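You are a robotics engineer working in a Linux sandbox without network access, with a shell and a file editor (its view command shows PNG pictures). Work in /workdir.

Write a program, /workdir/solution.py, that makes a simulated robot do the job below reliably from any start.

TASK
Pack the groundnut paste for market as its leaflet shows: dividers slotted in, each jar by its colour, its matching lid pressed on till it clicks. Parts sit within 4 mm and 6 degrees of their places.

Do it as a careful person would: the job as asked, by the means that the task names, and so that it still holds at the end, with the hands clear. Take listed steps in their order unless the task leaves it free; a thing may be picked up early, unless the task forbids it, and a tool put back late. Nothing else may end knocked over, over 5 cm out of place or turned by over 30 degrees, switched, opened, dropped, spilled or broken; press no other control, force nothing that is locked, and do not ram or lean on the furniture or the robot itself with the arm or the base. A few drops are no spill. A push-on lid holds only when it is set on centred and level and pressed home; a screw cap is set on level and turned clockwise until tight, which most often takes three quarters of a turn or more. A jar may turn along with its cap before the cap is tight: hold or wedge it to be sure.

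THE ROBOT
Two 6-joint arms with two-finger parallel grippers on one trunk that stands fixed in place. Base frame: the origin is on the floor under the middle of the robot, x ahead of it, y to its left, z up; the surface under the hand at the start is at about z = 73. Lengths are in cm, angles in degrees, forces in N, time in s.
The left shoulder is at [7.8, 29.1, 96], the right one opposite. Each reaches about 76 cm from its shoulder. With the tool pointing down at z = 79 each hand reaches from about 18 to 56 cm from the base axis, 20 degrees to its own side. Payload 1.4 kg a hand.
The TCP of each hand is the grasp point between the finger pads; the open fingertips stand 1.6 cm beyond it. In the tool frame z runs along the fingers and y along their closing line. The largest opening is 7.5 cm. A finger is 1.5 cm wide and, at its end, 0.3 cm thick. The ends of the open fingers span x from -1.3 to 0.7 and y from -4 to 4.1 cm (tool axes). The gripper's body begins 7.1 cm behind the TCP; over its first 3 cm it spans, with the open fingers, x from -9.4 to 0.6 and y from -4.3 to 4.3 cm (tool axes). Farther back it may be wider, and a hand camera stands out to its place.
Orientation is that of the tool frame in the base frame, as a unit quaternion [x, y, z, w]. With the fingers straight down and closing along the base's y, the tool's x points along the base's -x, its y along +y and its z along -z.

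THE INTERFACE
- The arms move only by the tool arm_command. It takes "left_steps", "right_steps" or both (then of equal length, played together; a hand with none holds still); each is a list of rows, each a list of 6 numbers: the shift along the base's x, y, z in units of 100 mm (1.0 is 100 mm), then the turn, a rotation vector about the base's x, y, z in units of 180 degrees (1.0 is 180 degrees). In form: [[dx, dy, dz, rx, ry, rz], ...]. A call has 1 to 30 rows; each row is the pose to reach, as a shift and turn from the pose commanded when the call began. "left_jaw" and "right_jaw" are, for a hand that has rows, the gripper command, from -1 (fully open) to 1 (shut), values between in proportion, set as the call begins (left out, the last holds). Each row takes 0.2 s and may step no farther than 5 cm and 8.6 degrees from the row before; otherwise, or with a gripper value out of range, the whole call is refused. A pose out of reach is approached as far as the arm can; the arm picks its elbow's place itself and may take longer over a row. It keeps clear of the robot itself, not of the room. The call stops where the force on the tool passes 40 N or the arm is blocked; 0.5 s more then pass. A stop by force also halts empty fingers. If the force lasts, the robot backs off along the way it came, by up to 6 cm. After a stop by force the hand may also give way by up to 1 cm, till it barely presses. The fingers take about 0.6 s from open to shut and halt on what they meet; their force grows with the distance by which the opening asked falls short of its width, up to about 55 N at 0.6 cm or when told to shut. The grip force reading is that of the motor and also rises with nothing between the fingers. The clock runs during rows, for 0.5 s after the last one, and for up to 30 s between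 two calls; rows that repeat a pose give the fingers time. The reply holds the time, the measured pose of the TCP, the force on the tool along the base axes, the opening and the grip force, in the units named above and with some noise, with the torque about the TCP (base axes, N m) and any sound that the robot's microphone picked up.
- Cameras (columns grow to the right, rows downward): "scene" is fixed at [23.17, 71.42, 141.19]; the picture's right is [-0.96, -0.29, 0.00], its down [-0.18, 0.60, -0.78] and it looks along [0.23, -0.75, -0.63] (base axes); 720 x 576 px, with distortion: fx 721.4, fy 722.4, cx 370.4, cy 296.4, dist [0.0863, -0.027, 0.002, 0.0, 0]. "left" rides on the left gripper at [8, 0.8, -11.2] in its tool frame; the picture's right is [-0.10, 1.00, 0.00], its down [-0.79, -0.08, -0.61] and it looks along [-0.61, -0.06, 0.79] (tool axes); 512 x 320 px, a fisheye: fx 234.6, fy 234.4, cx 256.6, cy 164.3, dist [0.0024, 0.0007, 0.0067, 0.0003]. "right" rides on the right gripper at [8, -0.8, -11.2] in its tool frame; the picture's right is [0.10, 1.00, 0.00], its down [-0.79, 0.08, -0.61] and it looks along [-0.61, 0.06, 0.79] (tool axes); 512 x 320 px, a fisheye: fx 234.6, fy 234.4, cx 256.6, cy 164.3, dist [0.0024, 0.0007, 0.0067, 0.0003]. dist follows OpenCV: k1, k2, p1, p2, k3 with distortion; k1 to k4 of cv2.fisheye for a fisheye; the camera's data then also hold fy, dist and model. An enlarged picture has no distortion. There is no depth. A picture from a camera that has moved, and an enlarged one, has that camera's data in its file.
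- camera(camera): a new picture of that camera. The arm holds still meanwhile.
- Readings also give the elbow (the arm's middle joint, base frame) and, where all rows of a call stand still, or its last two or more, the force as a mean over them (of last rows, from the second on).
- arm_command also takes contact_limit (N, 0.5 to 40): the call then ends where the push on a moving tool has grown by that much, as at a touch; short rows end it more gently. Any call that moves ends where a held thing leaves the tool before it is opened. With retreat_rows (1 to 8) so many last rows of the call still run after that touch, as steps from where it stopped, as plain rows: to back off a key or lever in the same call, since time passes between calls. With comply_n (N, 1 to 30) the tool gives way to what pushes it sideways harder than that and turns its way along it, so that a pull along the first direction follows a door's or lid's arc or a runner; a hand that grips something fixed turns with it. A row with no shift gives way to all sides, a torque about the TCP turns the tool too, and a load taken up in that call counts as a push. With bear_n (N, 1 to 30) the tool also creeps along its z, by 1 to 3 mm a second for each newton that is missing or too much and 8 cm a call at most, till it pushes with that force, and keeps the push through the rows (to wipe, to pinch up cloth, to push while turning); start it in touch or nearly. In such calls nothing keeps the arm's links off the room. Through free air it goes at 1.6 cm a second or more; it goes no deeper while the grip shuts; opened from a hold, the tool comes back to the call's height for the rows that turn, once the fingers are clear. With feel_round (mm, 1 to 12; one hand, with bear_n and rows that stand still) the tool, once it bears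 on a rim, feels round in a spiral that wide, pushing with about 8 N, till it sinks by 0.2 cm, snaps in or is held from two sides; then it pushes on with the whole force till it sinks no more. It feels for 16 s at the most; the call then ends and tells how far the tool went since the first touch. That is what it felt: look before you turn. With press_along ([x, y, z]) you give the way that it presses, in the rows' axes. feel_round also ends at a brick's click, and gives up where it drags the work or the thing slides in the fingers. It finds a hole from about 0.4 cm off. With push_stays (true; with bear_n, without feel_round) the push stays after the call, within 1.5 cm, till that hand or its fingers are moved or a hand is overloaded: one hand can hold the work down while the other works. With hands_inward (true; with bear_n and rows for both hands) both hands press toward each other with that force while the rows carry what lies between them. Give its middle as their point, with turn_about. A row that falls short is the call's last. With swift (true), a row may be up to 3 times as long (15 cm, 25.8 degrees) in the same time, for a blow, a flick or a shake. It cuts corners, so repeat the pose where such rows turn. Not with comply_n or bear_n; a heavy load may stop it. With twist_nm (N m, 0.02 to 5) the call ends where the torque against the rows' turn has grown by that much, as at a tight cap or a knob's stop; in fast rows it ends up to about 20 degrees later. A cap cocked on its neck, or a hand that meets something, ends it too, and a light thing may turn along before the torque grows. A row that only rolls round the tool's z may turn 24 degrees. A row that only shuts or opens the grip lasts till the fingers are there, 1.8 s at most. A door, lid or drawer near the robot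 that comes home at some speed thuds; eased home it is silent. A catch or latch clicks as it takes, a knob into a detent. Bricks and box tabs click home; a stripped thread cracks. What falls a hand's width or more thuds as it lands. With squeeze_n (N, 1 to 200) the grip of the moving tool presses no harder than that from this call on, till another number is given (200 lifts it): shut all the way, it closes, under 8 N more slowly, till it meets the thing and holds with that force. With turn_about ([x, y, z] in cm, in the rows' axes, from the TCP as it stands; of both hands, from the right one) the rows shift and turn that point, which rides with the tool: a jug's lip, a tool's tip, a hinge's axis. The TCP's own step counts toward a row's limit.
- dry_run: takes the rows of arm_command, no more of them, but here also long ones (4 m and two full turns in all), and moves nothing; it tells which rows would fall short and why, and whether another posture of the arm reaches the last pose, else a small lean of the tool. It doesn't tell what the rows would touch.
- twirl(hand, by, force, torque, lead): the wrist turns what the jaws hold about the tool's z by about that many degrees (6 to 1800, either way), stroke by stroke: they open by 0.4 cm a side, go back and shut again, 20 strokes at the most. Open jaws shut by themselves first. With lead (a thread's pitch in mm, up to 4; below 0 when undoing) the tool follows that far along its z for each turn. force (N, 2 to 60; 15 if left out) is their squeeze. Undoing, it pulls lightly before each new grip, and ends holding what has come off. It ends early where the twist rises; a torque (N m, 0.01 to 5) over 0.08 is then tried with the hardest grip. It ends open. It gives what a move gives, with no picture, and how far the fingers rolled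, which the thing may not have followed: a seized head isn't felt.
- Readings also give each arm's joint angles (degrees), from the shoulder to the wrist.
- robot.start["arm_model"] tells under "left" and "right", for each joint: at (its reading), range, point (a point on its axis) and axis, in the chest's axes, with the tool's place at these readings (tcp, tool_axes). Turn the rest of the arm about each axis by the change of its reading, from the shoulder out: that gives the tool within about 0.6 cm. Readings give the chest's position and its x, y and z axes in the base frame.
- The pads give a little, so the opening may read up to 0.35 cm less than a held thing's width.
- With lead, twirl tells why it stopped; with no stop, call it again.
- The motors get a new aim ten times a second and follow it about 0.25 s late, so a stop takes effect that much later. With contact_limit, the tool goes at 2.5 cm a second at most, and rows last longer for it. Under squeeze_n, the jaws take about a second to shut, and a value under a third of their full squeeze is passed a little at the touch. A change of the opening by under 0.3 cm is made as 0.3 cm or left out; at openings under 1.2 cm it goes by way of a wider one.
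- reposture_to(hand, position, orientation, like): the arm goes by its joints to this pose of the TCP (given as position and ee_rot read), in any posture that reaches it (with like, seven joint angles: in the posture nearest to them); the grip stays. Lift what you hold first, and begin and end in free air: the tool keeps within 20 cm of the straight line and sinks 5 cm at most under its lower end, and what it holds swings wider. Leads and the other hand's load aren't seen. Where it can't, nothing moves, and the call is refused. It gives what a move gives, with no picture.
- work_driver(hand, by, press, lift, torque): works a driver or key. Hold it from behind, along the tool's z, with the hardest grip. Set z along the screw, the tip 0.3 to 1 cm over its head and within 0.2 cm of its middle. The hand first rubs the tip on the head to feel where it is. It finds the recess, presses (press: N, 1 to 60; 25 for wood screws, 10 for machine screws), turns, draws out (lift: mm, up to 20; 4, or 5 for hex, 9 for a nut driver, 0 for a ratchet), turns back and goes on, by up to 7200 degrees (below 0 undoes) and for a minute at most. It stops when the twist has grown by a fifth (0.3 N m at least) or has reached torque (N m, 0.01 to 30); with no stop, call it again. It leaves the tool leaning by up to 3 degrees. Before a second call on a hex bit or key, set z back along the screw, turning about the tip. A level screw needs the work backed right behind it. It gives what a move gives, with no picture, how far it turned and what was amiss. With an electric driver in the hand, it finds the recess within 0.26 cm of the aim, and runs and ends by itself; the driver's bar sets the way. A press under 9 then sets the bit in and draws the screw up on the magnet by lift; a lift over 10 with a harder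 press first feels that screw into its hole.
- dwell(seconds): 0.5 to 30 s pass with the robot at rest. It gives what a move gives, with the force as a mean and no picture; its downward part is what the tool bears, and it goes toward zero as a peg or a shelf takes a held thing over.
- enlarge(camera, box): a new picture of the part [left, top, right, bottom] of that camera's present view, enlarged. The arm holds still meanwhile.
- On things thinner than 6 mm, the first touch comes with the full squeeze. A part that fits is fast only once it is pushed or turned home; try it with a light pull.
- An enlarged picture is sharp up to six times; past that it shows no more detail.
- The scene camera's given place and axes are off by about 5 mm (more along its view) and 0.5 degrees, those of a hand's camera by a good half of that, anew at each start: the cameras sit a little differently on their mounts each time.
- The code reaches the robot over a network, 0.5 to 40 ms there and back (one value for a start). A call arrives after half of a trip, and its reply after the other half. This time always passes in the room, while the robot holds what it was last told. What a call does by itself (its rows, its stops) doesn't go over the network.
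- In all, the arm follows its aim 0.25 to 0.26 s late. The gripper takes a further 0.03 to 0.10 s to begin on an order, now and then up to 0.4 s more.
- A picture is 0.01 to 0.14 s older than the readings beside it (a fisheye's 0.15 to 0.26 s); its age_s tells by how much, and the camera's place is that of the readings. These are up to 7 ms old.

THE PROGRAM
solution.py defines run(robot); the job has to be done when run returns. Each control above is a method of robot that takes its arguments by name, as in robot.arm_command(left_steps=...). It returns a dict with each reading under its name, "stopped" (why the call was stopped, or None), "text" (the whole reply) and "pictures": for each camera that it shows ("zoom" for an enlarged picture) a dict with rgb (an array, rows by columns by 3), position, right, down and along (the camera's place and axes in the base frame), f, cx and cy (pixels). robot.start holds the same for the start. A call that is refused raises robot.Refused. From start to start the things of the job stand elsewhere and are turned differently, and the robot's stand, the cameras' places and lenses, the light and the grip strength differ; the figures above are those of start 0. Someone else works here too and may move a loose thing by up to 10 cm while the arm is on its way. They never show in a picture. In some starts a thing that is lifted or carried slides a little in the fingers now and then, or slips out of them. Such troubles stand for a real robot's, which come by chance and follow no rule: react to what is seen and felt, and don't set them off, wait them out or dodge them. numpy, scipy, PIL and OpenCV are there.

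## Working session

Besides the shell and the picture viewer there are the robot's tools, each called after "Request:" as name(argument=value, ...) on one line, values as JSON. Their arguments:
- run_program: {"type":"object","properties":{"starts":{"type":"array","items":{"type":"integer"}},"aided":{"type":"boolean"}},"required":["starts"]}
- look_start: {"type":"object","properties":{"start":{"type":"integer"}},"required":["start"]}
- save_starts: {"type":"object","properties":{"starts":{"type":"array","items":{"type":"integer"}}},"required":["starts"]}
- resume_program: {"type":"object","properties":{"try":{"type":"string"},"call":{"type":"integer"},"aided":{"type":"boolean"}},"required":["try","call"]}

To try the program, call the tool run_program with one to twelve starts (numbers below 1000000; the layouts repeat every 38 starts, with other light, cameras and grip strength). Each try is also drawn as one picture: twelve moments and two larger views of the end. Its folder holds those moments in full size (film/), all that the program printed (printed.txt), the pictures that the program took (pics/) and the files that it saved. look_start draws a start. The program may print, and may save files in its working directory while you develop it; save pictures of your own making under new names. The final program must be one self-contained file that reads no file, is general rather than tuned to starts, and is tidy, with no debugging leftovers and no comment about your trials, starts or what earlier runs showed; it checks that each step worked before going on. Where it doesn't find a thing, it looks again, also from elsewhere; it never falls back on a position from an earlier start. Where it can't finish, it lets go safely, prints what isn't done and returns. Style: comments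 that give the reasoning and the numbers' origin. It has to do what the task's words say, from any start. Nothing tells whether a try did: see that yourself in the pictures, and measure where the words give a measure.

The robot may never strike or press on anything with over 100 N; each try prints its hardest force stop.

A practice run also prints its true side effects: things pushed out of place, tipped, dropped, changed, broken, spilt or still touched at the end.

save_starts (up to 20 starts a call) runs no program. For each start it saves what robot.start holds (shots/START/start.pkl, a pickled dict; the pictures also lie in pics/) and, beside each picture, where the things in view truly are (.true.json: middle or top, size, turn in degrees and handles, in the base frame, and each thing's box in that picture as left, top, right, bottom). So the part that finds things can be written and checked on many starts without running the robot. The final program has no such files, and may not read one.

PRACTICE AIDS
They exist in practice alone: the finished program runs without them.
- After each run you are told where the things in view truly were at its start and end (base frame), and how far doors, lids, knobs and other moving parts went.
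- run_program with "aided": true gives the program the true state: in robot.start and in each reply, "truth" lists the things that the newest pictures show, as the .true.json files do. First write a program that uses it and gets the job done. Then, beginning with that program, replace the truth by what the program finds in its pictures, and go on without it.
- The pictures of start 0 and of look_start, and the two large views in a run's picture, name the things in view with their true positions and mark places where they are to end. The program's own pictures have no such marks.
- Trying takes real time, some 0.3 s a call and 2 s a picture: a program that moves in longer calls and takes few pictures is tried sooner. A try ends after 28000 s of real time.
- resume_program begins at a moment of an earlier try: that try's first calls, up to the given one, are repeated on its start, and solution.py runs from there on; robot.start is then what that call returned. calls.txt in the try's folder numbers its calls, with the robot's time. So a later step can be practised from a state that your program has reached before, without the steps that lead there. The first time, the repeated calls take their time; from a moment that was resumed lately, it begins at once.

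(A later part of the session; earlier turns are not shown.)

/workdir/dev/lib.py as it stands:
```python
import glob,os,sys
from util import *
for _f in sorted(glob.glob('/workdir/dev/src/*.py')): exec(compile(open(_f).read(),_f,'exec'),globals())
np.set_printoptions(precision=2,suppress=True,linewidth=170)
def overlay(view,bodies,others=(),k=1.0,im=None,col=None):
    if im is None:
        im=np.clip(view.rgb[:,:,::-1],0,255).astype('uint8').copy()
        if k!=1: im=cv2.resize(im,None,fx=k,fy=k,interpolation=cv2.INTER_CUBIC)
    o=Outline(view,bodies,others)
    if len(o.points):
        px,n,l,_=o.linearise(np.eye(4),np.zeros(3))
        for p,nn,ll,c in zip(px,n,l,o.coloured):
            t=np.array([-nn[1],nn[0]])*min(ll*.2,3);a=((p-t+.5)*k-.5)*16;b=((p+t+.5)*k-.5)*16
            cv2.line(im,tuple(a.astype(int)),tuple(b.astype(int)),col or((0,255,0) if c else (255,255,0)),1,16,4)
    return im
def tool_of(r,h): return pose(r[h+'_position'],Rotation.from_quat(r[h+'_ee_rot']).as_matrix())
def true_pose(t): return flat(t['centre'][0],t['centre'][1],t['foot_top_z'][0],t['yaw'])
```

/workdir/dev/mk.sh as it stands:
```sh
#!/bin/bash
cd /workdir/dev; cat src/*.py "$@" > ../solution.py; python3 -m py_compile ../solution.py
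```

```bash
cd /workdir/dev; cat src/60_plan.py src/70_survey.py
```

```text
# ---------------------------------------------------------------------------
# Choosing grasps
# ---------------------------------------------------------------------------

# Per kind: the height of the fingertips over its foot, its width there, and the
# openings to take it and to let it go in the crate.
TIP = {"long": 1.6, "short": 1.6, "jar": 3.9, "lid": 0.45}
WIDTH = {"long": BOARD, "short": BOARD, "jar": 2 * JAR_R, "lid": 2 * LID_R}
TAKE = {"long": 3.6, "short": 3.6, "jar": FULL_OPENING, "lid": FULL_OPENING}
LEAVE = {"long": 1.8, "short": 1.8, "jar": 6.1, "lid": 6.2}
# Where along a divider it may be taken; a short one has the long one under its middle.
ALONG = {"long": (0.0, -5.0, -7.0), "short": (-2.6,), "jar": (0.0,), "lid": (0.0,)}
# A lean adds reach, but lowers the camera behind the fingers toward the table.
TILTS = (5, 12, 19, 26, 32, 37, 41, 45, 49, 53, 57, 61, 65)
RELAY_COST = 3.0


def hand_points(opening):
    """Balls that cover a hand, in tool axes: centres and radii. The first 72 are the fingers."""
    levels = np.array([(1.55, -0.4, 0.25), (0.6, -1.3, 0.45), (-0.35, -2.2, 0.6), (-1.3, -3.1, 0.8),
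                       (-3.3, -5.6, 1.6), (-5.3, -8.0, 2.4)])
    balls = [(x, s * (opening / 2 + y), z, 0.1 if z > -2 else 0.4) for s in (-1, 1) for z, back, thick in levels
             for x in (0.65, (0.65 + back) / 2, back) for y in (0, thick)]
    balls += [(x, y, z, 0.6) for x in (0.9, -4.2, -9.4) for y in (-6.4, -3.2, 0, 3.2, 6.4) for z in (-6.4, -10)]
    balls += [(4, 0, -11.5, 1.2), (8.2, -0.8, -11.5, 2.0), (8.2, 0.8, -11.5, 2.0), (-4.4, 0, -15, 4.0)]
    return np.array(balls)[:, :3], np.array(balls)[:, 3]


def distance(points, things):
    """How far each point lies from the nearest of the things."""
    gaps = np.full(len(points), np.inf)
    for thing in things:
        local = apply(inv(thing.T), points)
        for solid in thing.hull:
            gaps = np.minimum(gaps, solid.distance(local))
    return gaps


def room(points, radii, things):
    """The least gap between these balls and the things or the table."""
    return (np.minimum(distance(points, things), points[:, 2] - TABLE) - radii).min()


class Hold:
    """How a hand has a thing at one place. A carry keeps the arm, the lean and the place along a divider."""

    def __init__(self, kind, key, heading):
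        self.kind, self.key, self.heading, self.cost = kind, key, heading, np.inf
        self.arm, self.tilt, self.along = key

    def tool(self, T):
        """The tool's pose for the thing standing at T."""
        heading = self.heading
        if self.kind not in ROUND:
            heading += (yaw_of(T) - heading + 90) % 180 - 90
        # The pinch lies 0.8 cm beyond the TCP, and the fingertips' corner is their lowest point.
        spot = apply(T, UP * TIP[self.kind]) + UP * (1.55 * cos(self.tilt) + 0.65 * sin(self.tilt))
        return pose(spot + toward(heading) * (self.along - 0.8 * sin(self.tilt)), attitude(heading, self.tilt))


def best_holds(bench, thing, T, opening, keys=None):
    """For each arm, lean and place along the thing, the cheapest hold of it at T."""
    points, radii = hand_points(opening)
    # A thing may have been seen a few millimetres too low.
    T = raised(T, max(0, TABLE - T[2, 3]))
    others = [other for other in bench.things if other is not thing and norm(other.T[:2, 3] - T[:2, 3]) < 45]
    itself, best = Thing(thing.kind, T, thing.colour), {}
    sides = np.r_[bench.zone[:, 1], T[1, 3]]
    for key in keys or itertools.product(bench.arms, TILTS, ALONG[thing.kind]):
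        arm, tilt, along = key
        outward = bearing(T[:3, 3] - shoulder(arm.side))
        headings = outward + np.arange(-90, 91, 10) if thing.kind in ROUND else yaw_of(T) + np.array([0, 180])
        ranked = []
        for heading in headings:
            hold = Hold(thing.kind, key, heading)
            tool = hold.tool(T)
            slack = min(arm.slack(tool), arm.slack(raised(tool, 7)))
            if slack > 0:
                strain = abs(tilt - 15) / 25 + abs(wrap(heading - outward)) / 120 + max(0, 15 - slack) / 6
                ranked.append((strain + abs(along) / 15, hold, tool))
        for strain, hold, tool in sorted(ranked, key=lambda entry: entry[0]):
            if key in best and strain >= best[key].cost:
                break
            placed = apply(tool, points)
            free = min(room(placed[:72], radii[:72], others) + 0.3, room(placed[72:], radii[72:], others + [itself]))
            # The neighbours' things, which the map lacks, stand as little as 4.5 cm beyond the job's outermost.
            trespass = max((placed[:, 1] + radii).max() - sides.max(), sides.min() - (placed[:, 1] - radii).min())
            hold.cost = strain + 3 * max(0, 0.6 - free) + 0.6 * max(0, trespass - 4)
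            if free > 0.1 and (key not in best or hold.cost < best[key].cost):
                best[key] = hold
    return best


def cheapest(takes, leaves):
    """The best carry between two places, as (cost, hold to take, hold to leave)."""
    pairs = [(takes[key].cost + leaves[key].cost, takes[key], leaves[key]) for key in takes if key in leaves]
    return min(pairs, key=lambda pair: pair[0], default=(np.inf, None, None))


def free_spots(bench, thing):
    """Places among the job's things with room to set a jar or lid down, the handiest for both arms first."""
    points, fence = GROUND[::4, ::4].reshape(-1, 3), ConvexHull(bench.zone).equations
    points = points[((points[:, :2] @ fence[:, :2].T + fence[:, 2]).max(1) < 0)
                    & (distance(points + UP, [other for other in bench.things if other is not thing]) > JAR_R + 2.2)]
    while len(points):
        spot = points[norm(points[:, :2] - (42, 0), axis=1).argmin()]
        points = points[norm(points - spot, axis=1) > 5]
        yield flat(*spot)


def relay(bench, thing, takes, leaves):
    """The best spot on the table at which to change the hold: (cost, hold to take, hold to leave, spot)."""
    ways = [(np.inf, None, None, None)]
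    for spot in itertools.islice(free_spots(bench, thing), 12):
        halfway = best_holds(bench, thing, spot, FULL_OPENING)
        cost, first, second = cheapest(takes, halfway)
        ways.append((cost + (cheapest(halfway, leaves)[0] if leaves else 0), first, second, spot))
        if sum(way[0] < np.inf for way in ways) == 4:
            break
    return min(ways, key=lambda way: way[0])


# ---------------------------------------------------------------------------
# Getting about, and surveying the bench
# ---------------------------------------------------------------------------

# A lidded jar in the crate stands 7.5 cm high, and a plain move may sag by 1 cm.
CRUISE = TABLE + 9.2
# Things of the neighbouring benches stand up to 21 cm high.
ALOFT = TABLE + 28
# High places to look from, each for either arm: how far before the crate, how far
# from it toward the arm's own side, and the lean.
LOOKOUTS = ((24, 12, -8), (4, 16, 8), (13, 3, 0))
MORE_LOOKOUTS = ((14, 24, 0), (24, 0, -15), (0, 5, 15))
COLOURS = ("red", "yellow")


def lowest(arm, tool):
    """The height of the lowest point of a hand and its load."""
    points, radii = hand_points(arm.opening)
    low = (apply(tool, points)[:, 2] - radii).min()
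    if arm.held:
        low = min(low, apply(tool @ arm.grip, arm.held.hull[0].corners)[:, 2].min())
    return low


def travel(arm, goal, **options):
    """Up, over everything in a straight line, and down to the goal."""
    start, poses = arm.aim, []
    joints = inverse(arm.side, start), inverse(arm.side, goal)
    for t in np.linspace(0, 1, 13):
        # The wrist turns as its joints would, so it never passes their limits.
        R = forward(arm.side, joints[0] + t * (joints[1] - joints[0]))[:3, :3]
        T = pose(between(start, goal, t)[:3, 3], R)
        # Between a high and a low place, most of the way is gone high.
        T[2, 3] = min(start[2, 3] + 4 * t * max(0, goal[2, 3] - start[2, 3]),
                      max(start[2, 3], goal[2, 3]), goal[2, 3] + 4 * (1 - t) * max(0, start[2, 3] - goal[2, 3]))
        poses.append(raised(T, max(0, CRUISE - lowest(arm, T))))
    arm.glide(poses + [goal], **options)


def within_reach(arm, goal):
    """A pose to look from, drawn back toward the shoulder as far as the arm needs."""
    while arm.slack(goal) < 6 and norm((goal[:3, 3] - shoulder(arm.side))[:2]) > 35:
        goal = shifted(goal, unit((shoulder(arm.side) - goal[:3, 3]) * [1, 1, 0]))
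    return goal


def park(arm):
    """To the side and high, out of the other arm's way and mostly out of the scene camera's."""
    goal = pose((26, 38 * arm.side, ALOFT), DOWN)
    if gap(arm.aim, goal)[0] > 3:
        travel(arm, goal)


def call_up(bench, arm):
    """Only one arm works at a time."""
    for other in bench.arms:
        if other is not arm:
            park(other)


def lookouts(bench, arms, spots):
    """Views of the bench from one high place after another."""
    for arm, (x, y, tilt) in itertools.product(arms, spots):
        call_up(bench, arm)
        middle = bench.crate.T[:3, 3] if bench.crate else (50, 0)
        travel(arm, within_reach(arm, pose((max(21, middle[0] - x), middle[1] + y * arm.side, ALOFT), attitude(0, tilt))))
        yield Overview(arm.look(wide=True))


def search_views(bench, first):
    """Ever more views for a search: from this arm, the other, further places, and the scene camera."""
    arms = sorted(bench.arms, key=lambda arm: arm is not first)
    yield from lookouts(bench, arms, LOOKOUTS)
    yield from lookouts(bench, arms, MORE_LOOKOUTS)
    park(arms[1])
    yield Overview(View(bench.robot.camera(camera="scene")["pictures"]["scene"]))


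def spot_crate(bench, overviews):
    """Finds the crate by pictures whose camera may yet be some degrees off."""
    crate, best = bench.crate or Thing("crate", flat(0, 0, TABLE)), (0.55, None)
    packed = bench.family(crate)[1:]
    for overview in overviews:
        for _, T in overview.propose([crate])[:2]:
            inside = [(T @ inv(crate.T) @ thing.T, thing.solids) for thing in packed]
            fit = Fit([overview.view], [(T, CRATE)] + inside, [], T[:3, 3] + RIM * UP, spread([2.0, 2.0, 3.0], 1.5))
            note("spot crate", fit)
            if fit.count > 100 and fit.score > best[0]:
                best = fit.score, fit.motion @ T
        if best[0] > 0.66:
            break
    if best[1] is None:
        raise Trouble("the crate is not to be seen")
    if not bench.crate:
        bench.crate = crate
        bench.things.append(crate)
    bench.put_crate(upright(best[1]))
    bench.loosen_crate(2.5, 4.0)


def over_crate(bench, arm, swing=0, tilt=10):
    """A picture that shows the whole crate from close by."""
    call_up(bench, arm)
    middle = bench.crate.T[:3, 3]
    heading = bearing(middle - shoulder(arm.side)) + swing
    goal = within_reach(arm, pose(middle + 15 * UP - (4 + tilt / 3) * toward(heading), attitude(heading, tilt)))
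    travel(arm, goal)
    arm.ease(goal, fade=10)
    return arm.look()


def calibrate(bench, arm):
    """Looks at the crate from three sides, which tells the arm's joint offsets and its camera's mount."""
    for _ in range(3):
        views = [over_crate(bench, arm, swing, tilt) for swing, tilt in ((0, 10), (-50, 25), (50, 5))]
        arm.find_mount(views)
        try:
            for view in views:
                bench.sight_crate(view, arm)
            note("calibrated", arm, bench)
            return
        except Lost:
            spot_crate(bench, search_views(bench, arm))
    raise Lost(bench.crate)


def rack_load(rack):
    """The three dividers as they stand in a full rack."""
    return [Thing(kind, rack.T @ flat(0, y, RACK_FLOOR), carrier=rack)
            for kind, y in (("long", RACK_PITCH), ("short", 0), ("short", -RACK_PITCH))]


def sightings(bench, overview, family):
    """Where a view shows the first of these things, with the others in it: (evidence, pose)."""
    thing, found = family[0], []
    for likeness, T in overview.propose(family):
        foot = T[:3, 3] + 1.5 * UP
        sight_line = foot + np.outer(np.arange(12), unit(overview.view.T[:3, 3] - foot))
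        if thing.kind == "leaflet":
            return [(likeness, T)]
        # What seems to stand in or behind another thing is its label, or a drawing on the leaflet.
        if distance(sight_line, bench.things).min() > 0.5:
            fit = Fit([overview.view], [(T @ inv(thing.T) @ member.T, member.solids) for member in family],
                      bench.bodies(), foot, spread([1, 1, 0 if thing.kind in ROUND else 3], 0.6))
            note("find " + str(thing), fit)
            T = upright(fit.motion @ T)
            # Chance likenesses score up to about 0.45, and true ones about 0.7.
            if fit.score > 0.42 and fit.count > 15 and all(gap(T, other)[0] > 4 for _, other in found):
                found.append((likeness * min(1, (fit.score - 0.4) / 0.25), T))
    return found


def locate(bench, family, count, known, more):
    """The `count` best attested places of such things, by all known views and as many more as it takes."""
    def weight(place):
        return sum(evidence ** 2 for evidence, _ in place)

    places, apart = [], 4.5 if family[0].kind in ROUND else 10
    for number, overview in enumerate(itertools.chain(known, more), 1):
        for evidence, T in sightings(bench, overview, family):
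            near = [place for place in places if gap(place[0][1], T)[0] < apart]
            if not near:
                places.append([])
            (near or places[-1:])[0].append((evidence, T))
        for place in places:
            place.sort(key=lambda sighting: -sighting[0])
        places.sort(key=weight, reverse=True)
        note("places", family[0], [(round(weight(p), 2), len(p), p[0][1][:2, 3]) for p in places])
        if number >= len(known) and len(places) >= count and weight(places[count - 1]) > 0.5:
            break
    if len(places) < count:
        raise Trouble(f"a {family[0]} is not to be seen")
    return [place[0][1] for place in places[:count]]


def survey(bench):
    """Makes the map: first the crate, by which the arms are calibrated, then all the rest."""
    right = bench.arms[1]
    at_start = [Overview(View(bench.robot.start["pictures"][name])) for name in ("left", "right", "scene")]
    spot_crate(bench, itertools.chain(at_start, search_views(bench, right)))
    known = []
    for arm in bench.arms[::-1]:
        calibrate(bench, arm)
        known += lookouts(bench, [arm], LOOKOUTS)

    def more(views=lookouts(bench, bench.arms, MORE_LOOKOUTS)):
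        for overview in views:
            known.append(overview)
            yield overview

    for kind, colour in [("leaflet", None), ("rack", None)] + list(itertools.product(ROUND, COLOURS)):
        model = Thing(kind, flat(0, 0, TABLE), colour)
        family = [model] + (rack_load(model) if kind == "rack" else [])
        for T in locate(bench, family, 3 if kind in ROUND else 1, list(known), more()):
            thing = Thing(kind, T, colour)
            bench.things += [thing] + (rack_load(thing) if kind == "rack" else [])
    bench.zone = np.array([thing.T[:2, 3] for thing in bench.things if thing.kind != "leaflet"])
    note("map", bench)


def find_again(bench, thing, arm):
    """A thing has been moved or dropped. Those like it can't be told from it, so all are sought."""
    if thing is bench.crate:
        spot_crate(bench, search_views(bench, arm))
        bench.sight_crate(over_crate(bench, arm), arm)
        return
    thing = thing.carrier or thing
    sought, everything = bench.loose(thing.kind, thing.colour), bench.things
    families = [bench.family(other) for other in sought]
    bench.things = [other for other in everything if not any(other in family for family in families)]
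    try:
        views = search_views(bench, arm)
        places = locate(bench, families[0], len(sought), list(itertools.islice(views, len(LOOKOUTS))), views)
    finally:
        bench.things = everything
    for other, T in zip(sought, places):
        bench.move(other, T)
```

```bash
cd /workdir/dev; cat src/80_skills.py src/90_job.py
```

```text
# ---------------------------------------------------------------------------
# Taking and setting down
# ---------------------------------------------------------------------------

# Boards get the full squeeze in any case; 35 N holds a jar and does not dent a lid.
SQUEEZE = {"long": 200, "short": 200, "jar": 35, "lid": 35}
TOP = RIM - FLOOR       # the crate's rim over its floor
NOTCH = 1.6             # a short divider whose notch misses the long one's stands this high


def height_of(thing):
    return thing.hull[0].corners[:, 2].max()


def holds(arm, kind):
    """Whether the fingers are shut on such a thing; the pads give by up to 0.35 cm."""
    return abs(arm.opening - WIDTH[kind] + 0.1) < 0.35


def take(bench, thing, hold):
    arm = hold.arm
    over = height_of(thing) - TIP[thing.kind]
    call_up(bench, arm)
    travel(arm, raised(hold.tool(thing.T), over + 4), opening=TAKE[thing.kind])
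    view = arm.look()
    bench.sight(view, thing.carrier or thing, 1.0)
    # The map is a centimetre or two off, too much to thread the fingers between things.
    for other in bench.things:
        if other is not thing and other.kind in ROUND and other.seat is None and gap(other.T, thing.T)[0] < 14:
            with contextlib.suppress(Lost):
                bench.sight(view, other, 0.8)
    hold = best_holds(bench, thing, thing.T, TAKE[thing.kind], [hold.key]).get(hold.key)
    if not hold:
        raise Trouble(f"the {thing} needs another hold")
    if gap(arm.aim, raised(hold.tool(thing.T), over + 4))[1] > 15:
        travel(arm, raised(hold.tool(thing.T), over + 4))
    arm.ease(raised(hold.tool(thing.T), over + 0.9), pace=0.8, fade=12)
    bench.sight(arm.look(), thing, 0.3)
    for _ in range(3):
        arm.ease(hold.tool(thing.T), free=False)
        bench.sight(arm.look(), thing, 0.2)
        miss = hold.tool(thing.T)[:3, 3] - arm.tool[:3, 3]
        note("take miss", miss)
        if norm(miss[:2]) < 0.35 and abs(miss[2]) < 0.35:
            break
        arm.unsure += 0.5
        arm.ease(raised(hold.tool(thing.T), 1.2), fade=12)
    else:
        arm.ease(hold.tool(thing.T), free=False)
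    arm.jaws(0, rows=7, squeeze_n=SQUEEZE[thing.kind])
    note("grip", arm.opening)
    if not holds(arm, thing.kind):
        raise Trouble(f"the fingers closed to {arm.opening} cm on the {thing}")
    # The pads centre the thing between them and set it square to themselves.
    grip = inv(arm.tool) @ thing.T
    up = unit(grip[:3, 2] * [1, 0, 1])
    across = np.array([0.0, 1.0 if grip[1, 1] > 0 else -1.0, 0.0])
    arm.held, arm.grip, arm.hold = thing, pose(grip[:3, 3] * [1, 0, 1], np.c_[np.cross(across, up), across, up]), hold
    thing.carrier, thing.seat, arm.views = None, None, []
    arm.unsure += 1
    arm.ease(raised(arm.tool, 2.2), fade=8)
    bench.sight_held(arm.look(), arm)


def let_go(arm, opening):
    """Opens the fingers and draws them up clear of the thing."""
    thing = arm.held
    arm.jaws(opening)
    arm.held = None
    arm.ease(raised(arm.tool, height_of(thing) - TIP[thing.kind] + 1.2), pace=0.6, fade=4, free=False)


def tool_for(hold, T):
    """The tool's pose that puts the held thing at T, however it has come to sit in the fingers."""
    grip = hold.arm.grip
    turned = T[:3, :3].T @ hold.tool(T)[:3, :3] @ grip[:3, :3]
    if hold.kind in ROUND:
        return T @ pose(R=righting(turned[:, 2]) @ turned) @ inv(grip)
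    return T @ flat(0, 0, 0, 0 if turned[0, 0] > 0 else 180) @ inv(grip)


def misfit(thing, T):
    """Where the two ends of a thing's foot lie from their places, in the frame of its place T."""
    ends = np.outer([-0.5, 0.5], [LENGTH.get(thing.kind, 0), 0, 0])
    found = apply(inv(T) @ thing.T, ends)
    return found[np.argsort(found[:, 0])] - ends


def set_down(bench, hold, spot):
    """Stands the held thing on the table."""
    arm, thing = hold.arm, hold.arm.held
    travel(arm, tool_for(hold, raised(spot, 2.5)))
    bench.sight_held(arm.look(), arm)
    arm.ease(tool_for(hold, raised(spot, 1.0)), fade=12)
    # The table's height is known to about 4 mm, and the soft arm only leans on it.
    arm.ease(tool_for(hold, raised(spot, -0.5)), pace=0.15, fade=6, free=False)
    thing.T = upright(arm.tool @ arm.grip)
    let_go(arm, TAKE[thing.kind])


class Setting:
    """Steers the held thing to its seat in the crate, or onto the jar under that seat."""

    def __init__(self, bench, hold, seat, jar=None):
        self.bench, self.hold, self.seat, self.jar = bench, hold, seat, jar
        self.arm, self.thing = hold.arm, hold.arm.held

    @property
    def place(self):
        if self.jar:
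            return pose(apply(self.jar.T, LID_SEAT * UP), self.bench.crate.T[:3, :3])
        return self.bench.crate.T @ self.seat

    @property
    def misfit(self):
        return misfit(self.thing, self.place)

    @property
    def height(self):
        return self.misfit[:, 2].mean()

    def tool(self, height, aside=(0, 0)):
        return tool_for(self.hold, self.place @ pose((*aside, height)))

    def look(self, pushed=False):
        arm = self.arm
        if pushed:
            self.bench.loosen_crate(0.15, 0.5)
        view = arm.look()
        if not holds(arm, self.thing.kind):
            raise Trouble(f"the {self.thing} has left the fingers")
        self.bench.sight_crate(view, arm)
        # The slots' edges would pass for a divider's ends, and turning it by a wrong fit would jam it.
        if pushed and self.thing.kind not in ROUND:
            arm.views = []
        else:
            self.bench.sight_held(view, arm)
        if self.jar and not pushed:
            self.bench.sight(view, self.jar, 0.15, lean=0, lift=0)
        note("   misfit", self.misfit.ravel(), round(tilt_of(inv(self.place) @ self.thing.T), 1))

    def arrive(self, height):
        """The first careful move shows how the arm sags here, so it must end 2 cm clear of everything."""
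        travel(self.arm, self.tool(max(height + 1.5, CRUISE - self.place[2, 3])))
        self.look()
        self.arm.unsure += 1
        self.lower(height, pace=0.8, fade=14)

    def hover(self, height, aside=(0, 0)):
        for _ in range(4):
            self.lower(height, aside, fade=14)
            if abs(self.misfit[:, :2] - aside).max() < 0.3:
                return

    def lower(self, height, aside=(0, 0), free=True, **options):
        self.arm.ease(self.tool(height, aside), free=free, **options)
        self.look(pushed=not free)

    def bear(self, steps, swing=1.0):
        """Rows through (height, sideways shift, downward force)."""
        self.arm.bear([(self.tool(height, aside), force) for height, aside, force in steps], self.arm.grip[:3, 3], swing)

    def finish(self):
        """Lets go, and looks how the thing has come to stand."""
        self.thing.carrier, self.thing.seat = self.bench.crate, self.seat
        let_go(self.arm, LEAVE[self.thing.kind])
        view = self.arm.look()
        self.bench.sight_crate(view, self.arm)
        self.bench.sight(view, self.thing, 0.2, lean=0.5)
        note("DONE", self.thing, misfit(self.thing, self.bench.crate.T @ self.seat).ravel(), self.arm.reply["clock"])


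def past_rim(setting, aside):
    """Lets a divider come down on its slots. Aiming 1 cm too low makes a push of about 2.5 N."""
    setting.hover(TOP + 0.9, aside)
    setting.bear([(height, aside, 0) for height in np.r_[np.linspace(TOP + 0.7, TOP - 1, 20), [TOP - 1] * 4]])
    setting.look(pushed=True)
    return setting.height < TOP - 0.5


def past_notch(setting):
    """Halfway down the notches have to meet; if they don't, the divider is stirred in its slots."""
    for radius in (0, 0.3, 0.5):
        heights = np.linspace(max(setting.height, NOTCH + 0.4), NOTCH - 1.0, 24)
        setting.bear([(height, radius * sin(180 * i / 23) * toward(30 * i)[:2], 0) for i, height in enumerate(heights)])
        setting.look(pushed=True)
        if setting.height < NOTCH - 0.5:
            return True
    return False


def draw_out(setting):
    """Lifts a divider off or out of its slots. A jammed one would lift the crate, so it has to follow freely."""
    for height in np.arange(setting.height, TOP + 0.3, 1.2) + 1.2:
        setting.arm.ease(setting.tool(height), pace=0.2, fade=4, free=False)
        if setting.arm.aim[2, 3] - setting.arm.tool[2, 3] > 0.9:
            raise Trouble(f"the {setting.thing} is jammed")


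def slot_in(setting):
    """A divider has 1 mm of play, about as much as the arm's scatter, so it may take some tries.

    Sliding it about on the rim would only drag the light crate along: after a miss it is
    lifted, and aimed a little away from where it landed and from the end that stood higher.
    """
    setting.arrive(TOP + 2.5)
    aside = np.zeros(2)
    for attempt in range(20):
        if not past_rim(setting, aside):
            ends = setting.misfit
            aside = 0.6 * aside - 0.25 * ends[:, :2].mean(0) + (np.clip(0.25 * (ends[0, 2] - ends[1, 2]), -0.07, 0.07), 0)
        elif setting.thing.kind == "long" or past_notch(setting):
            break
        draw_out(setting)
        # After some misses it is looked at afresh, in case it has slid in the fingers.
        if attempt % 4 == 3:
            setting.arrive(TOP + 2.5)
    else:
        raise Trouble(f"the {setting.thing} does not enter its slots")
    for force in (0.5, 4.0):
        heights = np.r_[np.linspace(setting.height, -0.1, 12), [-0.1] * 6]
        setting.bear([(height, (0, 0), push) for height, push in zip(heights, np.linspace(0, force, 18))])
        setting.look(pushed=True)
        if setting.height < 0.35:
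            break
    else:
        raise Trouble(f"the {setting.thing} sticks {setting.height:.1f} cm over the floor")
    setting.bear([(0, (0, 0), push) for push in np.linspace(force, 0.3, 4)])
    setting.finish()


def centre(setting):
    """Stands the held jar down, and again until it stands in the middle of its cell."""
    aside = np.zeros(2)
    for _ in range(5):
        setting.lower(-0.1, aside, fade=12, free=False)
        if norm(setting.misfit[0, :2]) < 0.2 or setting.height > 0.5:
            break
        aside -= 0.4 * setting.misfit[0, :2]
        setting.arm.ease(setting.tool(0.9), fade=8, free=False)
    if setting.height > 0.5:
        raise Trouble(f"the {setting.thing} sticks {setting.height:.1f} cm over its place")


def stand_in(setting):
    """A jar has 3 mm of play each way in its cell."""
    setting.arrive(7.0)
    for _ in range(5):
        setting.hover(TOP + 0.7)
        setting.lower(TOP - 1.2, pace=0.15, fade=6, free=False)
        if setting.height < TOP - 0.6:
            break
    else:
        raise Trouble(f"the {setting.thing} does not enter its cell")
    centre(setting)
    setting.finish()


def cap(setting):
    """Sets the lid on, presses ever harder until it snaps, and moves the jar back to the middle of its cell."""
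    arm, neck = setting.arm, JAR_H - LID_SEAT
    setting.arrive(neck + 3.0)
    for _ in range(6):
        setting.hover(neck + 0.7)
        setting.lower(0.15, pace=0.1, fade=6, free=False)
        if setting.height < 0.6 and tilt_of(setting.thing.T) < 5:
            break
    else:
        raise Trouble(f"the {setting.thing} does not go on its jar")
    snaps, force = arm.snaps, 0
    while arm.snaps == snaps and force < 30:
        setting.bear([(0.1, (0, 0), force + min(5, step)) for step in range(1, 11)], swing=0.6)
        force += 5
        note("press", force, arm.reply[arm.name + "_wrist_force"])
    setting.bear([(0, (0, 0), step) for step in np.linspace(force, 0, 14)], swing=0.6)
    if arm.snaps == snaps:
        raise Trouble(f"the {setting.thing} does not snap under {force} N")
    jar, setting.jar = setting.jar, None
    setting.look(pushed=True)
    if norm(setting.misfit[0, :2]) > 0.2:
        arm.ease(setting.tool(1.2), fade=8, free=False)
        centre(setting)
    setting.finish()
    jar.T = setting.thing.T @ pose(-LID_SEAT * UP)


# ---------------------------------------------------------------------------
# The job
# ---------------------------------------------------------------------------

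# The leaflet's steps: what goes in, and its seats in the crate's frame.
STEPS = [("long", None, [flat(0, 0, FLOOR)]), ("short", None, [flat(x, 0, FLOOR, 90) for x in (-CROSS_X, CROSS_X)])] + [
    (kind, colour, [flat(x, y, z) for x in (-CELL_X, 0, CELL_X)])
    for kind, z in (("jar", FLOOR), ("lid", FLOOR + LID_SEAT)) for colour, y in (("red", CELL_Y), ("yellow", -CELL_Y))]


def choose(bench, things, seats):
    """Pairs things with seats so that all carries are easy, and gives the one to begin with: (thing, hold, seat)."""
    kind = things[0].kind
    takes = [best_holds(bench, thing, thing.T, TAKE[kind]) for thing in things]
    leaves = [best_holds(bench, things[0], bench.crate.T @ seat, LEAVE[kind]) for seat in seats]
    if not all(takes):
        raise Trouble(f"a {things[0]} is out of reach")
    if not all(leaves):
        raise Trouble(f"the place of a {things[0]} is out of reach")
    costs = np.array([[cheapest(one, other)[0] for other in leaves] for one in takes])
    easiest = [[min(hold.cost for hold in holds.values()) for holds in group] for group in (takes, leaves)]
    detours = np.add.outer(*easiest) + RELAY_COST if kind in ROUND else np.full_like(costs, 100)
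    pairs = zip(*linear_sum_assignment(np.minimum(costs, detours)))
    # The far seats come first, as the hand would otherwise have to reach over full ones.
    i, j = max(pairs, key=lambda pair: (bench.crate.T @ seats[pair[1]])[0, 3] + easiest[1][pair[1]])
    hold = cheapest(takes[i], leaves[j])[1]
    if kind in ROUND and costs[i, j] > detours[i, j]:
        hold = relay(bench, things[i], takes[i], leaves[j])[1] or hold
    if not hold:
        raise Trouble(f"no hold of the {things[i]} reaches its place")
    note("PLAN", things[i], things[i].T[:2, 3], seats[j][:2, 3], hold.arm.name, hold.tilt, hold.along, round(hold.heading), costs[i, j].round(1))
    return things[i], hold, seats[j]


def advance(bench, kind, colour, seats):
    """One carry: to a seat, or to the table if the hold has to change on the way."""
    arm = next((arm for arm in bench.arms if arm.held), None)
    if not arm:
        thing, hold, seat = choose(bench, bench.loose(kind, colour), seats)
        take(bench, thing, hold)
        arm, seats = hold.arm, [seat]
    thing, key = arm.held, arm.hold.key
    for seat in seats:
        hold = best_holds(bench, thing, bench.crate.T @ seat, LEAVE[kind], [key]).get(key)
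        if hold and kind == "lid":
            return cap(Setting(bench, hold, seat, min(bench.all("jar"), key=lambda jar: gap(jar.seat, seat)[0])))
        if hold:
            return (stand_in if kind == "jar" else slot_in)(Setting(bench, hold, seat))
    leaves = best_holds(bench, thing, bench.crate.T @ seats[0], LEAVE[kind])
    _, _, hold, spot = relay(bench, thing, {key: arm.hold}, leaves)
    if not hold:
        raise Trouble(f"there is no room to set the {thing} down")
    note("RELAY", spot[:2, 3])
    set_down(bench, hold, spot)


def recover(bench, trouble):
    """Gets the hands clear again, and brings the map up to date."""
    lost = getattr(trouble, "thing", None)
    for arm in bench.arms:
        if lowest(arm, arm.tool) < CRUISE:
            if arm.held and not holds(arm, arm.held.kind):
                lost, arm.held = arm.held, None
            if not arm.held:
                arm.jaws(min(FULL_OPENING, arm.opening + 1.2))
            arm.ease(raised(arm.tool, CRUISE - lowest(arm, arm.tool)), pace=0.6, fade=4, free=False)
    bench.loosen_crate(0.5, 2.0)
    if lost and lost.seat is None:
        find_again(bench, lost, min(bench.arms, key=lambda arm: (not arm.held, norm(lost.T[:3, 3] - shoulder(arm.side)))))


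def pack(bench, kind, colour, seats):
    """One step of the leaflet. Each trouble is reported, and the step goes on from what is then seen."""
    troubles = 0
    for _ in range(8 * len(seats) + 4):
        taken = [thing.seat for thing in bench.all(kind, colour)]
        left = [seat for seat in seats if not any(seat is other for other in taken)]
        if not left:
            return
        try:
            advance(bench, kind, colour, left)
        except Trouble as trouble:
            print(f"Trouble: {trouble}.")
            note("trouble", trouble)
            troubles += 1
            if troubles > 5:
                break
            recover(bench, trouble)
    raise Trouble(f"a {bench.all(kind, colour)[0]} could not be packed")


def run(robot):
    bench = Bench(robot)
    try:
        survey(bench)
        for step in STEPS:
            pack(bench, *step)
        print("The crate is packed.")
    except (Trouble, robot.Refused) as trouble:
        print(f"Not finished: {trouble}.")
    for arm in bench.arms:
        park(arm)
```

```bash
cd /workdir/dev; cat dbg.py; cat sm.py lg.py fs.py reach.py
```

```text
# ---- development only
np.set_printoptions(precision=2,suppress=True,linewidth=200)
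import pickle,sys,time,traceback
_N=[0];_LOG=[];_B=[];_OUT=open('log.txt','w');_T0=time.time()
def _overlay(view,bodies,others):
    im=np.clip(view.rgb[:,:,::-1],0,255).astype('uint8').copy()
    o=Outline(view,bodies,others)
    if len(o.points):
        px,n,l,_=o.linearise(np.eye(4),np.zeros(3))
        for p,nn,ll,c in zip(px,n,l,o.coloured):
            t=np.array([-nn[1],nn[0]])*min(ll*.15,2)
            cv2.line(im,tuple(((p-t)*16).astype(int)),tuple(((p+t)*16).astype(int)),(0,255,0) if c else (255,255,0),1,16,4)
    return im
def log(*a): print(*a,file=_OUT,flush=True)
_print=print
def print(*a,**k):
    _print(*a,**k)
    if 'file' not in k: _print('PRINT',*a,file=_OUT,flush=True)
def note(*a):
    if len(a)>1 and isinstance(a[1],Fit):
        f=a[1]
        if a[0].startswith('find'): return
        _N[0]+=1
        log(f'    [{_N[0]}] {a[0]} score {f.score:.2f} n {f.count} z {norm(f.z):.1f}',f.spread@f.z)
        im=_overlay(f.views[-1],[(f.motion@T,s) for T,s in f.bodies],f.others)
        cv2.putText(im,f'{_N[0]} {a[0]} {f.score:.2f}',(3,14),0,.5,(0,255,0),1)
        cv2.imwrite(f'f{_N[0]:04d}.jpg',im,[1,80])
    elif a[0]=='calibrated': log('calibrated',a[1].name,a[1].offsets,a[2].state[12:],'mount',(inv(a[1].given_mount)@a[1].mount)[:3,3])
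    elif a[0]=='map':
        log('map',' '.join(f'{t}({t.T[0,3]:.0f},{t.T[1,3]:.0f})' for t in a[1].things));snap(a[1])
    elif a[0]=='places': _B[1:]=[a]
    elif a[0]=='trouble':
        tb=traceback.extract_tb(a[1].__traceback__);log('TROUBLE',a[1],[(x.name,x.lineno) for x in tb][-4:],'call',_B[0].robot.n)
    elif a[0]=='   misfit': log(' ',*a,_true_misfit(sys._getframe(1).f_locals['self']),_B[0].robot.n)
    elif a[0]=='PLAN': log(*a,'call',_B[0].robot.n);snap(_B[0])
    else: log(' ',*a)
_locate=locate
def locate(*a):
    try: return _locate(*a)
    finally: log('  places',_B[-1][1],' '.join(f'{w:.1f}x{n}({p[0]:.0f},{p[1]:.0f})' for w,n,p in _B[-1][2][:5]))
_play=Arm.play
def _p(self,path,opening=None,**o):
    try:_play(self,path,opening,**o)
    finally:
        r=self.reply;t=r['text']
        _LOG.append((self.side,self.rest.copy(),self.joints.copy(),r[self.name+'_wrist_force'],r[self.name+'_ft_torque'],r['clock'],len(path),bool(self.held)))
        snd=[l for l in t.split('\n') if 'heard' in l.lower()]
        if snd or r['stopped']: log('  SOUND/STOP',snd,r['stopped'],r['clock'],'call',self.robot.n)
Arm.play=_p
class Proxy:
    def __init__(s,r): s.r=r;s.n=0;s.start=r.start;s.Refused=r.Refused;s.truth=None
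    def __getattr__(s,k):
        f=getattr(s.r,k)
        def g(**a):
            s.n+=1;r=f(**a);s.truth=r.get('truth') or s.truth;return r
        return g
_init=Bench.__init__
def _i(self,robot): _init(self,robot);_B[:1]=[self]
Bench.__init__=_i
def snap(b,prefix='s',**extra):
    T=b.things;ix=lambda t:None if t is None else T.index(t)
    seats=[s for st in STEPS for s in st[2]]
    d=dict(n=b.robot.n,state=b.state,cov=b.cov,zone=b.zone,things=[(t.kind,t.T,t.colour,ix(t.carrier),next((i for i,s in enumerate(seats) if s is t.seat),None)) for t in T],
      arms=[(a.rest,a.unsure,a.mount,a.given_mount,ix(a.held),a.grip,a.hold and (a.hold.kind,a.hold.tilt,a.hold.along,a.hold.heading)) for a in b.arms])
    pickle.dump(dict(d,**extra),open(f'{prefix}{b.robot.n}.pkl','wb'))
def unsnap(robot,path):
    d=pickle.load(open(path,'rb'));st=robot.start;seats=[s for x in STEPS for s in x[2]]
    pic=dict(position=(0,0,0),right=(1,0,0),down=(0,1,0),along=(0,0,1),f=1,cx=0,cy=0,rgb=np.zeros((4,4,3)))
    robot.start=dict(st,pictures=dict(left=pic,right=pic));b=Bench(robot);b.state[:]=d['state'];b.cov=d['cov'];b.zone=d['zone'];robot.n=d['n']
    b.things=[Thing(k,T,c) for k,T,c,_,_ in d['things']];b.crate=b.all('crate')[0]
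    for t,(_,_,_,c,s) in zip(b.things,d['things']): t.carrier=None if c is None else b.things[c];t.seat=None if s is None else seats[s]
    for a,(a.rest,a.unsure,a.mount,a.given_mount,h,a.grip,ho) in zip(b.arms,d['arms']):
        a.held=None if h is None else b.things[h];a.hold=ho and Hold(ho[0],(a,ho[1],ho[2]),ho[3])
    return b
def _truth():
    L=_B[0].robot.truth
    return (L['things'] if isinstance(L,dict) else L) or []
_look=Arm.look
def _l(self,wide=False):
    v=_look(self,wide);b=_B[0]
    if len(b.things)>10 and not wide:
        f=sys._getframe(1);snap(b,'L',arm=self.name,joints=v.joints,opening=self.opening,truth=_truth(),who=(f.f_code.co_name,f.f_back.f_code.co_name,f.f_back.f_back.f_code.co_name),pushed=f.f_locals.get('pushed'),N=_N[0])
    return v
Arm.look=_l
def _true_misfit(s):
    L=_truth();k=s.thing.kind
    C=[flat(*t['centre'][:2],t['foot_top_z'][0],t['yaw']) for t in L if 'crate' in t['name']]
    def near(kind,p): return min((t for t in L if kind in t['name'] and 'rack' not in t['name']),key=lambda t:norm(t['centre']-p),default=None)
    h=height_of(s.thing)/2;t=near(k,apply(s.thing.T,h*UP))
    if not C or not t: return ''
    P=C[0]@s.seat
    if s.jar: P[:3,3]=near('jar',apply(s.jar.T,3.1*UP))['centre']+UP*(LID_SEAT-3.1)
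    return f"TRUE {apply(inv(P),t['centre'])-h*UP} tilt {t['tilt']} dz {np.diff(t['foot_top_z'])[0]-2*h:.1f} EST {apply(inv(s.place)@s.thing.T,h*UP)-h*UP}"
def judge(robot):
    if not robot.truth: return
    b=_B[0];a=b.arms[1]
    try: list(lookouts(b,[a],[(10,0,0)]))
    except Exception as e: log('judge',e)
    L=robot.truth;L=L['things'] if isinstance(L,dict) else L
    C=[flat(*t['centre'][:2],TABLE,t['yaw']) for t in L if 'crate' in t['name']]
    if not C: return log('JUDGE no crate')
    o='';n=0
    for t in L:
        k=[k for k in('long','short','lid','jar') if k in t['name']]
        if not k or 'rack' in t['name']: continue
        k=k[0];p=apply(inv(C[0]),t['centre'])-UP*{'jar':JAR_H,'lid':LID_H}.get(k,BOARD_H)/2
        e=min((p-s[:3,3] for st in STEPS if st[0]==k for s in st[2]),key=norm)
        if norm(e)<3: n+=1;o+=f' {k[0]}{norm(e[:2])*10:.0f}/{e[2]*10:.0f}'+('!' if norm(e)>.37 else '')
    log('JUDGE',n,o);park(a)
def guarded(f):
    def run(robot):
        robot=Proxy(robot)
        try: f(robot)
        except Exception as e:
            tb=traceback.extract_tb(e.__traceback__);print('FAILED',repr(e),[(x.name,x.lineno) for x in tb][-5:])
        judge(robot)
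        pickle.dump(_LOG,open('log.pkl','wb'));log('END calls',robot.n,'clock',_LOG[-1][5] if _LOG else 0,'real',round(time.time()-_T0),'cpu',round(time.process_time()))
    return run
run=guarded(run)
import sys,glob,re
# compact summary of a batch
for d in sorted(glob.glob(f'/workdir/runs/{sys.argv[1]}_*'),key=lambda d:int(d.split('start')[1])):
    L=open(d+'/log.txt').read().split('\n');o=[];n=0;F=''
    for l in L:
        if l.startswith('PLAN'):
            m=re.match(r'PLAN (.*?) \[.*\] \[.*\] (\w+) (\d+)',l);o.append(' '+''.join(w[0] for w in m[1].split())+':'+m[2][0].upper()+m[3]);n=0;F=''
        elif 'misfit' in l: n+=1
        elif l.startswith('  press'): F=l.split()[1]
        elif 'DONE' in l: o.append(f'/{n}'+(f'F{F}' if F else ''))
        elif 'RELAY' in l: o.append('>relay')
        elif l.startswith(('TROUBLE','JUDGE','END')) or 'Not fin' in l or 'FAILED' in l or ('STOP' in l and 'snap' not in l): o.append('\n    '+l.strip()[:230]+'\n   ')
    print(d.split('/')[-1],re.sub(r'\n\s*\n','\n',''.join(o)).rstrip())
import sys,glob,re
# lg.py run_start from to : compact log between PLAN indices
d=sorted(glob.glob(f'/workdir/runs/{sys.argv[1]}'))[-1];L=open(d+'/log.txt').read().split('\n')
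P=[i for i,l in enumerate(L) if l.startswith('PLAN')]+[len(L)]
a=int(sys.argv[2]);b=int(sys.argv[3]) if len(sys.argv)>3 else a;lim=int(sys.argv[4]) if len(sys.argv)>4 else 40
o=[];cur=''
def num(s): return ' '.join(f'{float(x):.2g}' if abs(float(x))<1 else f'{float(x):.1f}' for x in s.split()).replace('0.','.').replace('-0 ','0 ')
for l in L[P[a]:P[min(b+1,len(P)-1)]]:
    m=re.match(r'\s+\[(\d+)\] (.*) score (\S+) n (\d+) z (\S+) \[(.*)\]',l)
    if m:
        v=[float(x) for x in m[6].split()];big=max(map(abs,v[:3]))>.8 or max(map(abs,v[3:]))>.3
        cur+=f"[{m[1]}]{''.join(w[0] for w in m[2].split())}{m[2][-1] if m[2][-1].isdigit() else ''} {m[3][1:]}/{m[4]}"+(f"({num(m[6])})" if big else '')+' '
    elif l.startswith('PRINT T'): pass
    else:
        o.append(cur+re.sub(r'\[([-\d. ]+)\]',lambda m:'['+num(m[1])+']',l.strip()).replace('misfit ','')[:170]);cur=''
print('\n'.join(o[:lim]))
import sys,glob
from util import *
# fs.py run n1 n2 ... (a-b ranges)  -> v/a.png
d=sorted(glob.glob(f'/workdir/runs/{sys.argv[1]}*'))[-1]
ns=[]
for a in sys.argv[2:]:
    ns+=list(range(int(a.split('-')[0]),int(a.split('-')[-1])+1))
ims=[cv2.imread(f'{d}/f{n:04d}.jpg') for n in ns];ims=[i for i in ims if i is not None]
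sheet(ims,min(len(ims),3 if len(ims)<7 else 4),'/workdir/dev/v/a.png',1 if len(ims)<7 else .8)
from lib import *
class FB:
    pass
class FR:
    def __init__(s,st): s.start=st
def bench_of(s):
    b=Bench(FR(start(s)))
    for t in truth(s):
        T=true_pose(t);n=t['name']
        if 'crate' in n: b.crate=Thing('crate',T);b.things.append(b.crate)
        elif 'divider' in n: b.things.append(Thing(n.split()[0],T))
        elif 'paste jar' in n: b.things.append(Thing('jar',T,'red' if 'crunchy' in n else 'yellow'))
        elif 'lid' in n: b.things.append(Thing('lid',T,'red'))
    d=[t for t in b.things if t.kind in('long','short')];m=np.mean([t.T[:3,3] for t in d],0)
    b.things.append(Thing('rack',flat(m[0],m[1],TABLE,yaw_of(d[0].T))))
    return b
def sig(h):
    out=''
    for n in ('left','right'):
        t=[k[1] for k in h if k[0].name==n]
        out+=f'{n[0].upper()}{min(t)}' if t else ''
    return out or '--'
if __name__=='__main__':
  for s in range(38):
    b=bench_of(s);C=b.crate.T
    o=f'{s:2d} ({C[0,3]:.0f},{C[1,3]:.0f},{yaw_of(C):.0f}) n{len(b.things)} '
    for k in ('long','short','jar','lid'):
        o+=k[0]+':'+','.join(sig(best_holds(b,t,t.T,TAKE[k])) for t in b.things if t.kind==k)+' '
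    o+='| '
    t=Thing('long',C);o+=sig(best_holds(b,t,C@flat(0,0,FLOOR),1.8))+' '
    t=Thing('short',C);o+=','.join(sig(best_holds(b,t,C@flat(x,0,FLOOR,90),1.8)) for x in(-3.3,3.3))+' '
    t=Thing('lid',C,'red');o+=','.join(sig(best_holds(b,t,C@flat(x,y,FLOOR+5),6.2)) for y in (3.3,-3.3) for x in(-6.6,0,6.6))
    print(o)
```

```bash
cd /workdir/dev; ./mk.sh dbg.py; cat lib.py | head -50; (timeout 900 python3 reach.py > reach.out 2>&1 &)
```

```text
import glob,os,sys
from util import *
for _f in sorted(glob.glob('/workdir/dev/src/*.py')): exec(compile(open(_f).read(),_f,'exec'),globals())
np.set_printoptions(precision=2,suppress=True,linewidth=170)
def overlay(view,bodies,others=(),k=1.0,im=None,col=None):
    if im is None:
        im=np.clip(view.rgb[:,:,::-1],0,255).astype('uint8').copy()
        if k!=1: im=cv2.resize(im,None,fx=k,fy=k,interpolation=cv2.INTER_CUBIC)
    o=Outline(view,bodies,others)
    if len(o.points):
        px,n,l,_=o.linearise(np.eye(4),np.zeros(3))
        for p,nn,ll,c in zip(px,n,l,o.coloured):
            t=np.array([-nn[1],nn[0]])*min(ll*.2,3);a=((p-t+.5)*k-.5)*16;b=((p+t+.5)*k-.5)*16
            cv2.line(im,tuple(a.astype(int)),tuple(b.astype(int)),col or((0,255,0) if c else (255,255,0)),1,16,4)
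    return im
def tool_of(r,h): return pose(r[h+'_position'],Rotation.from_quat(r[h+'_ee_rot']).as_matrix())
def true_pose(t): return flat(t['centre'][0],t['centre'][1],t['foot_top_z'][0],t['yaw'])
```

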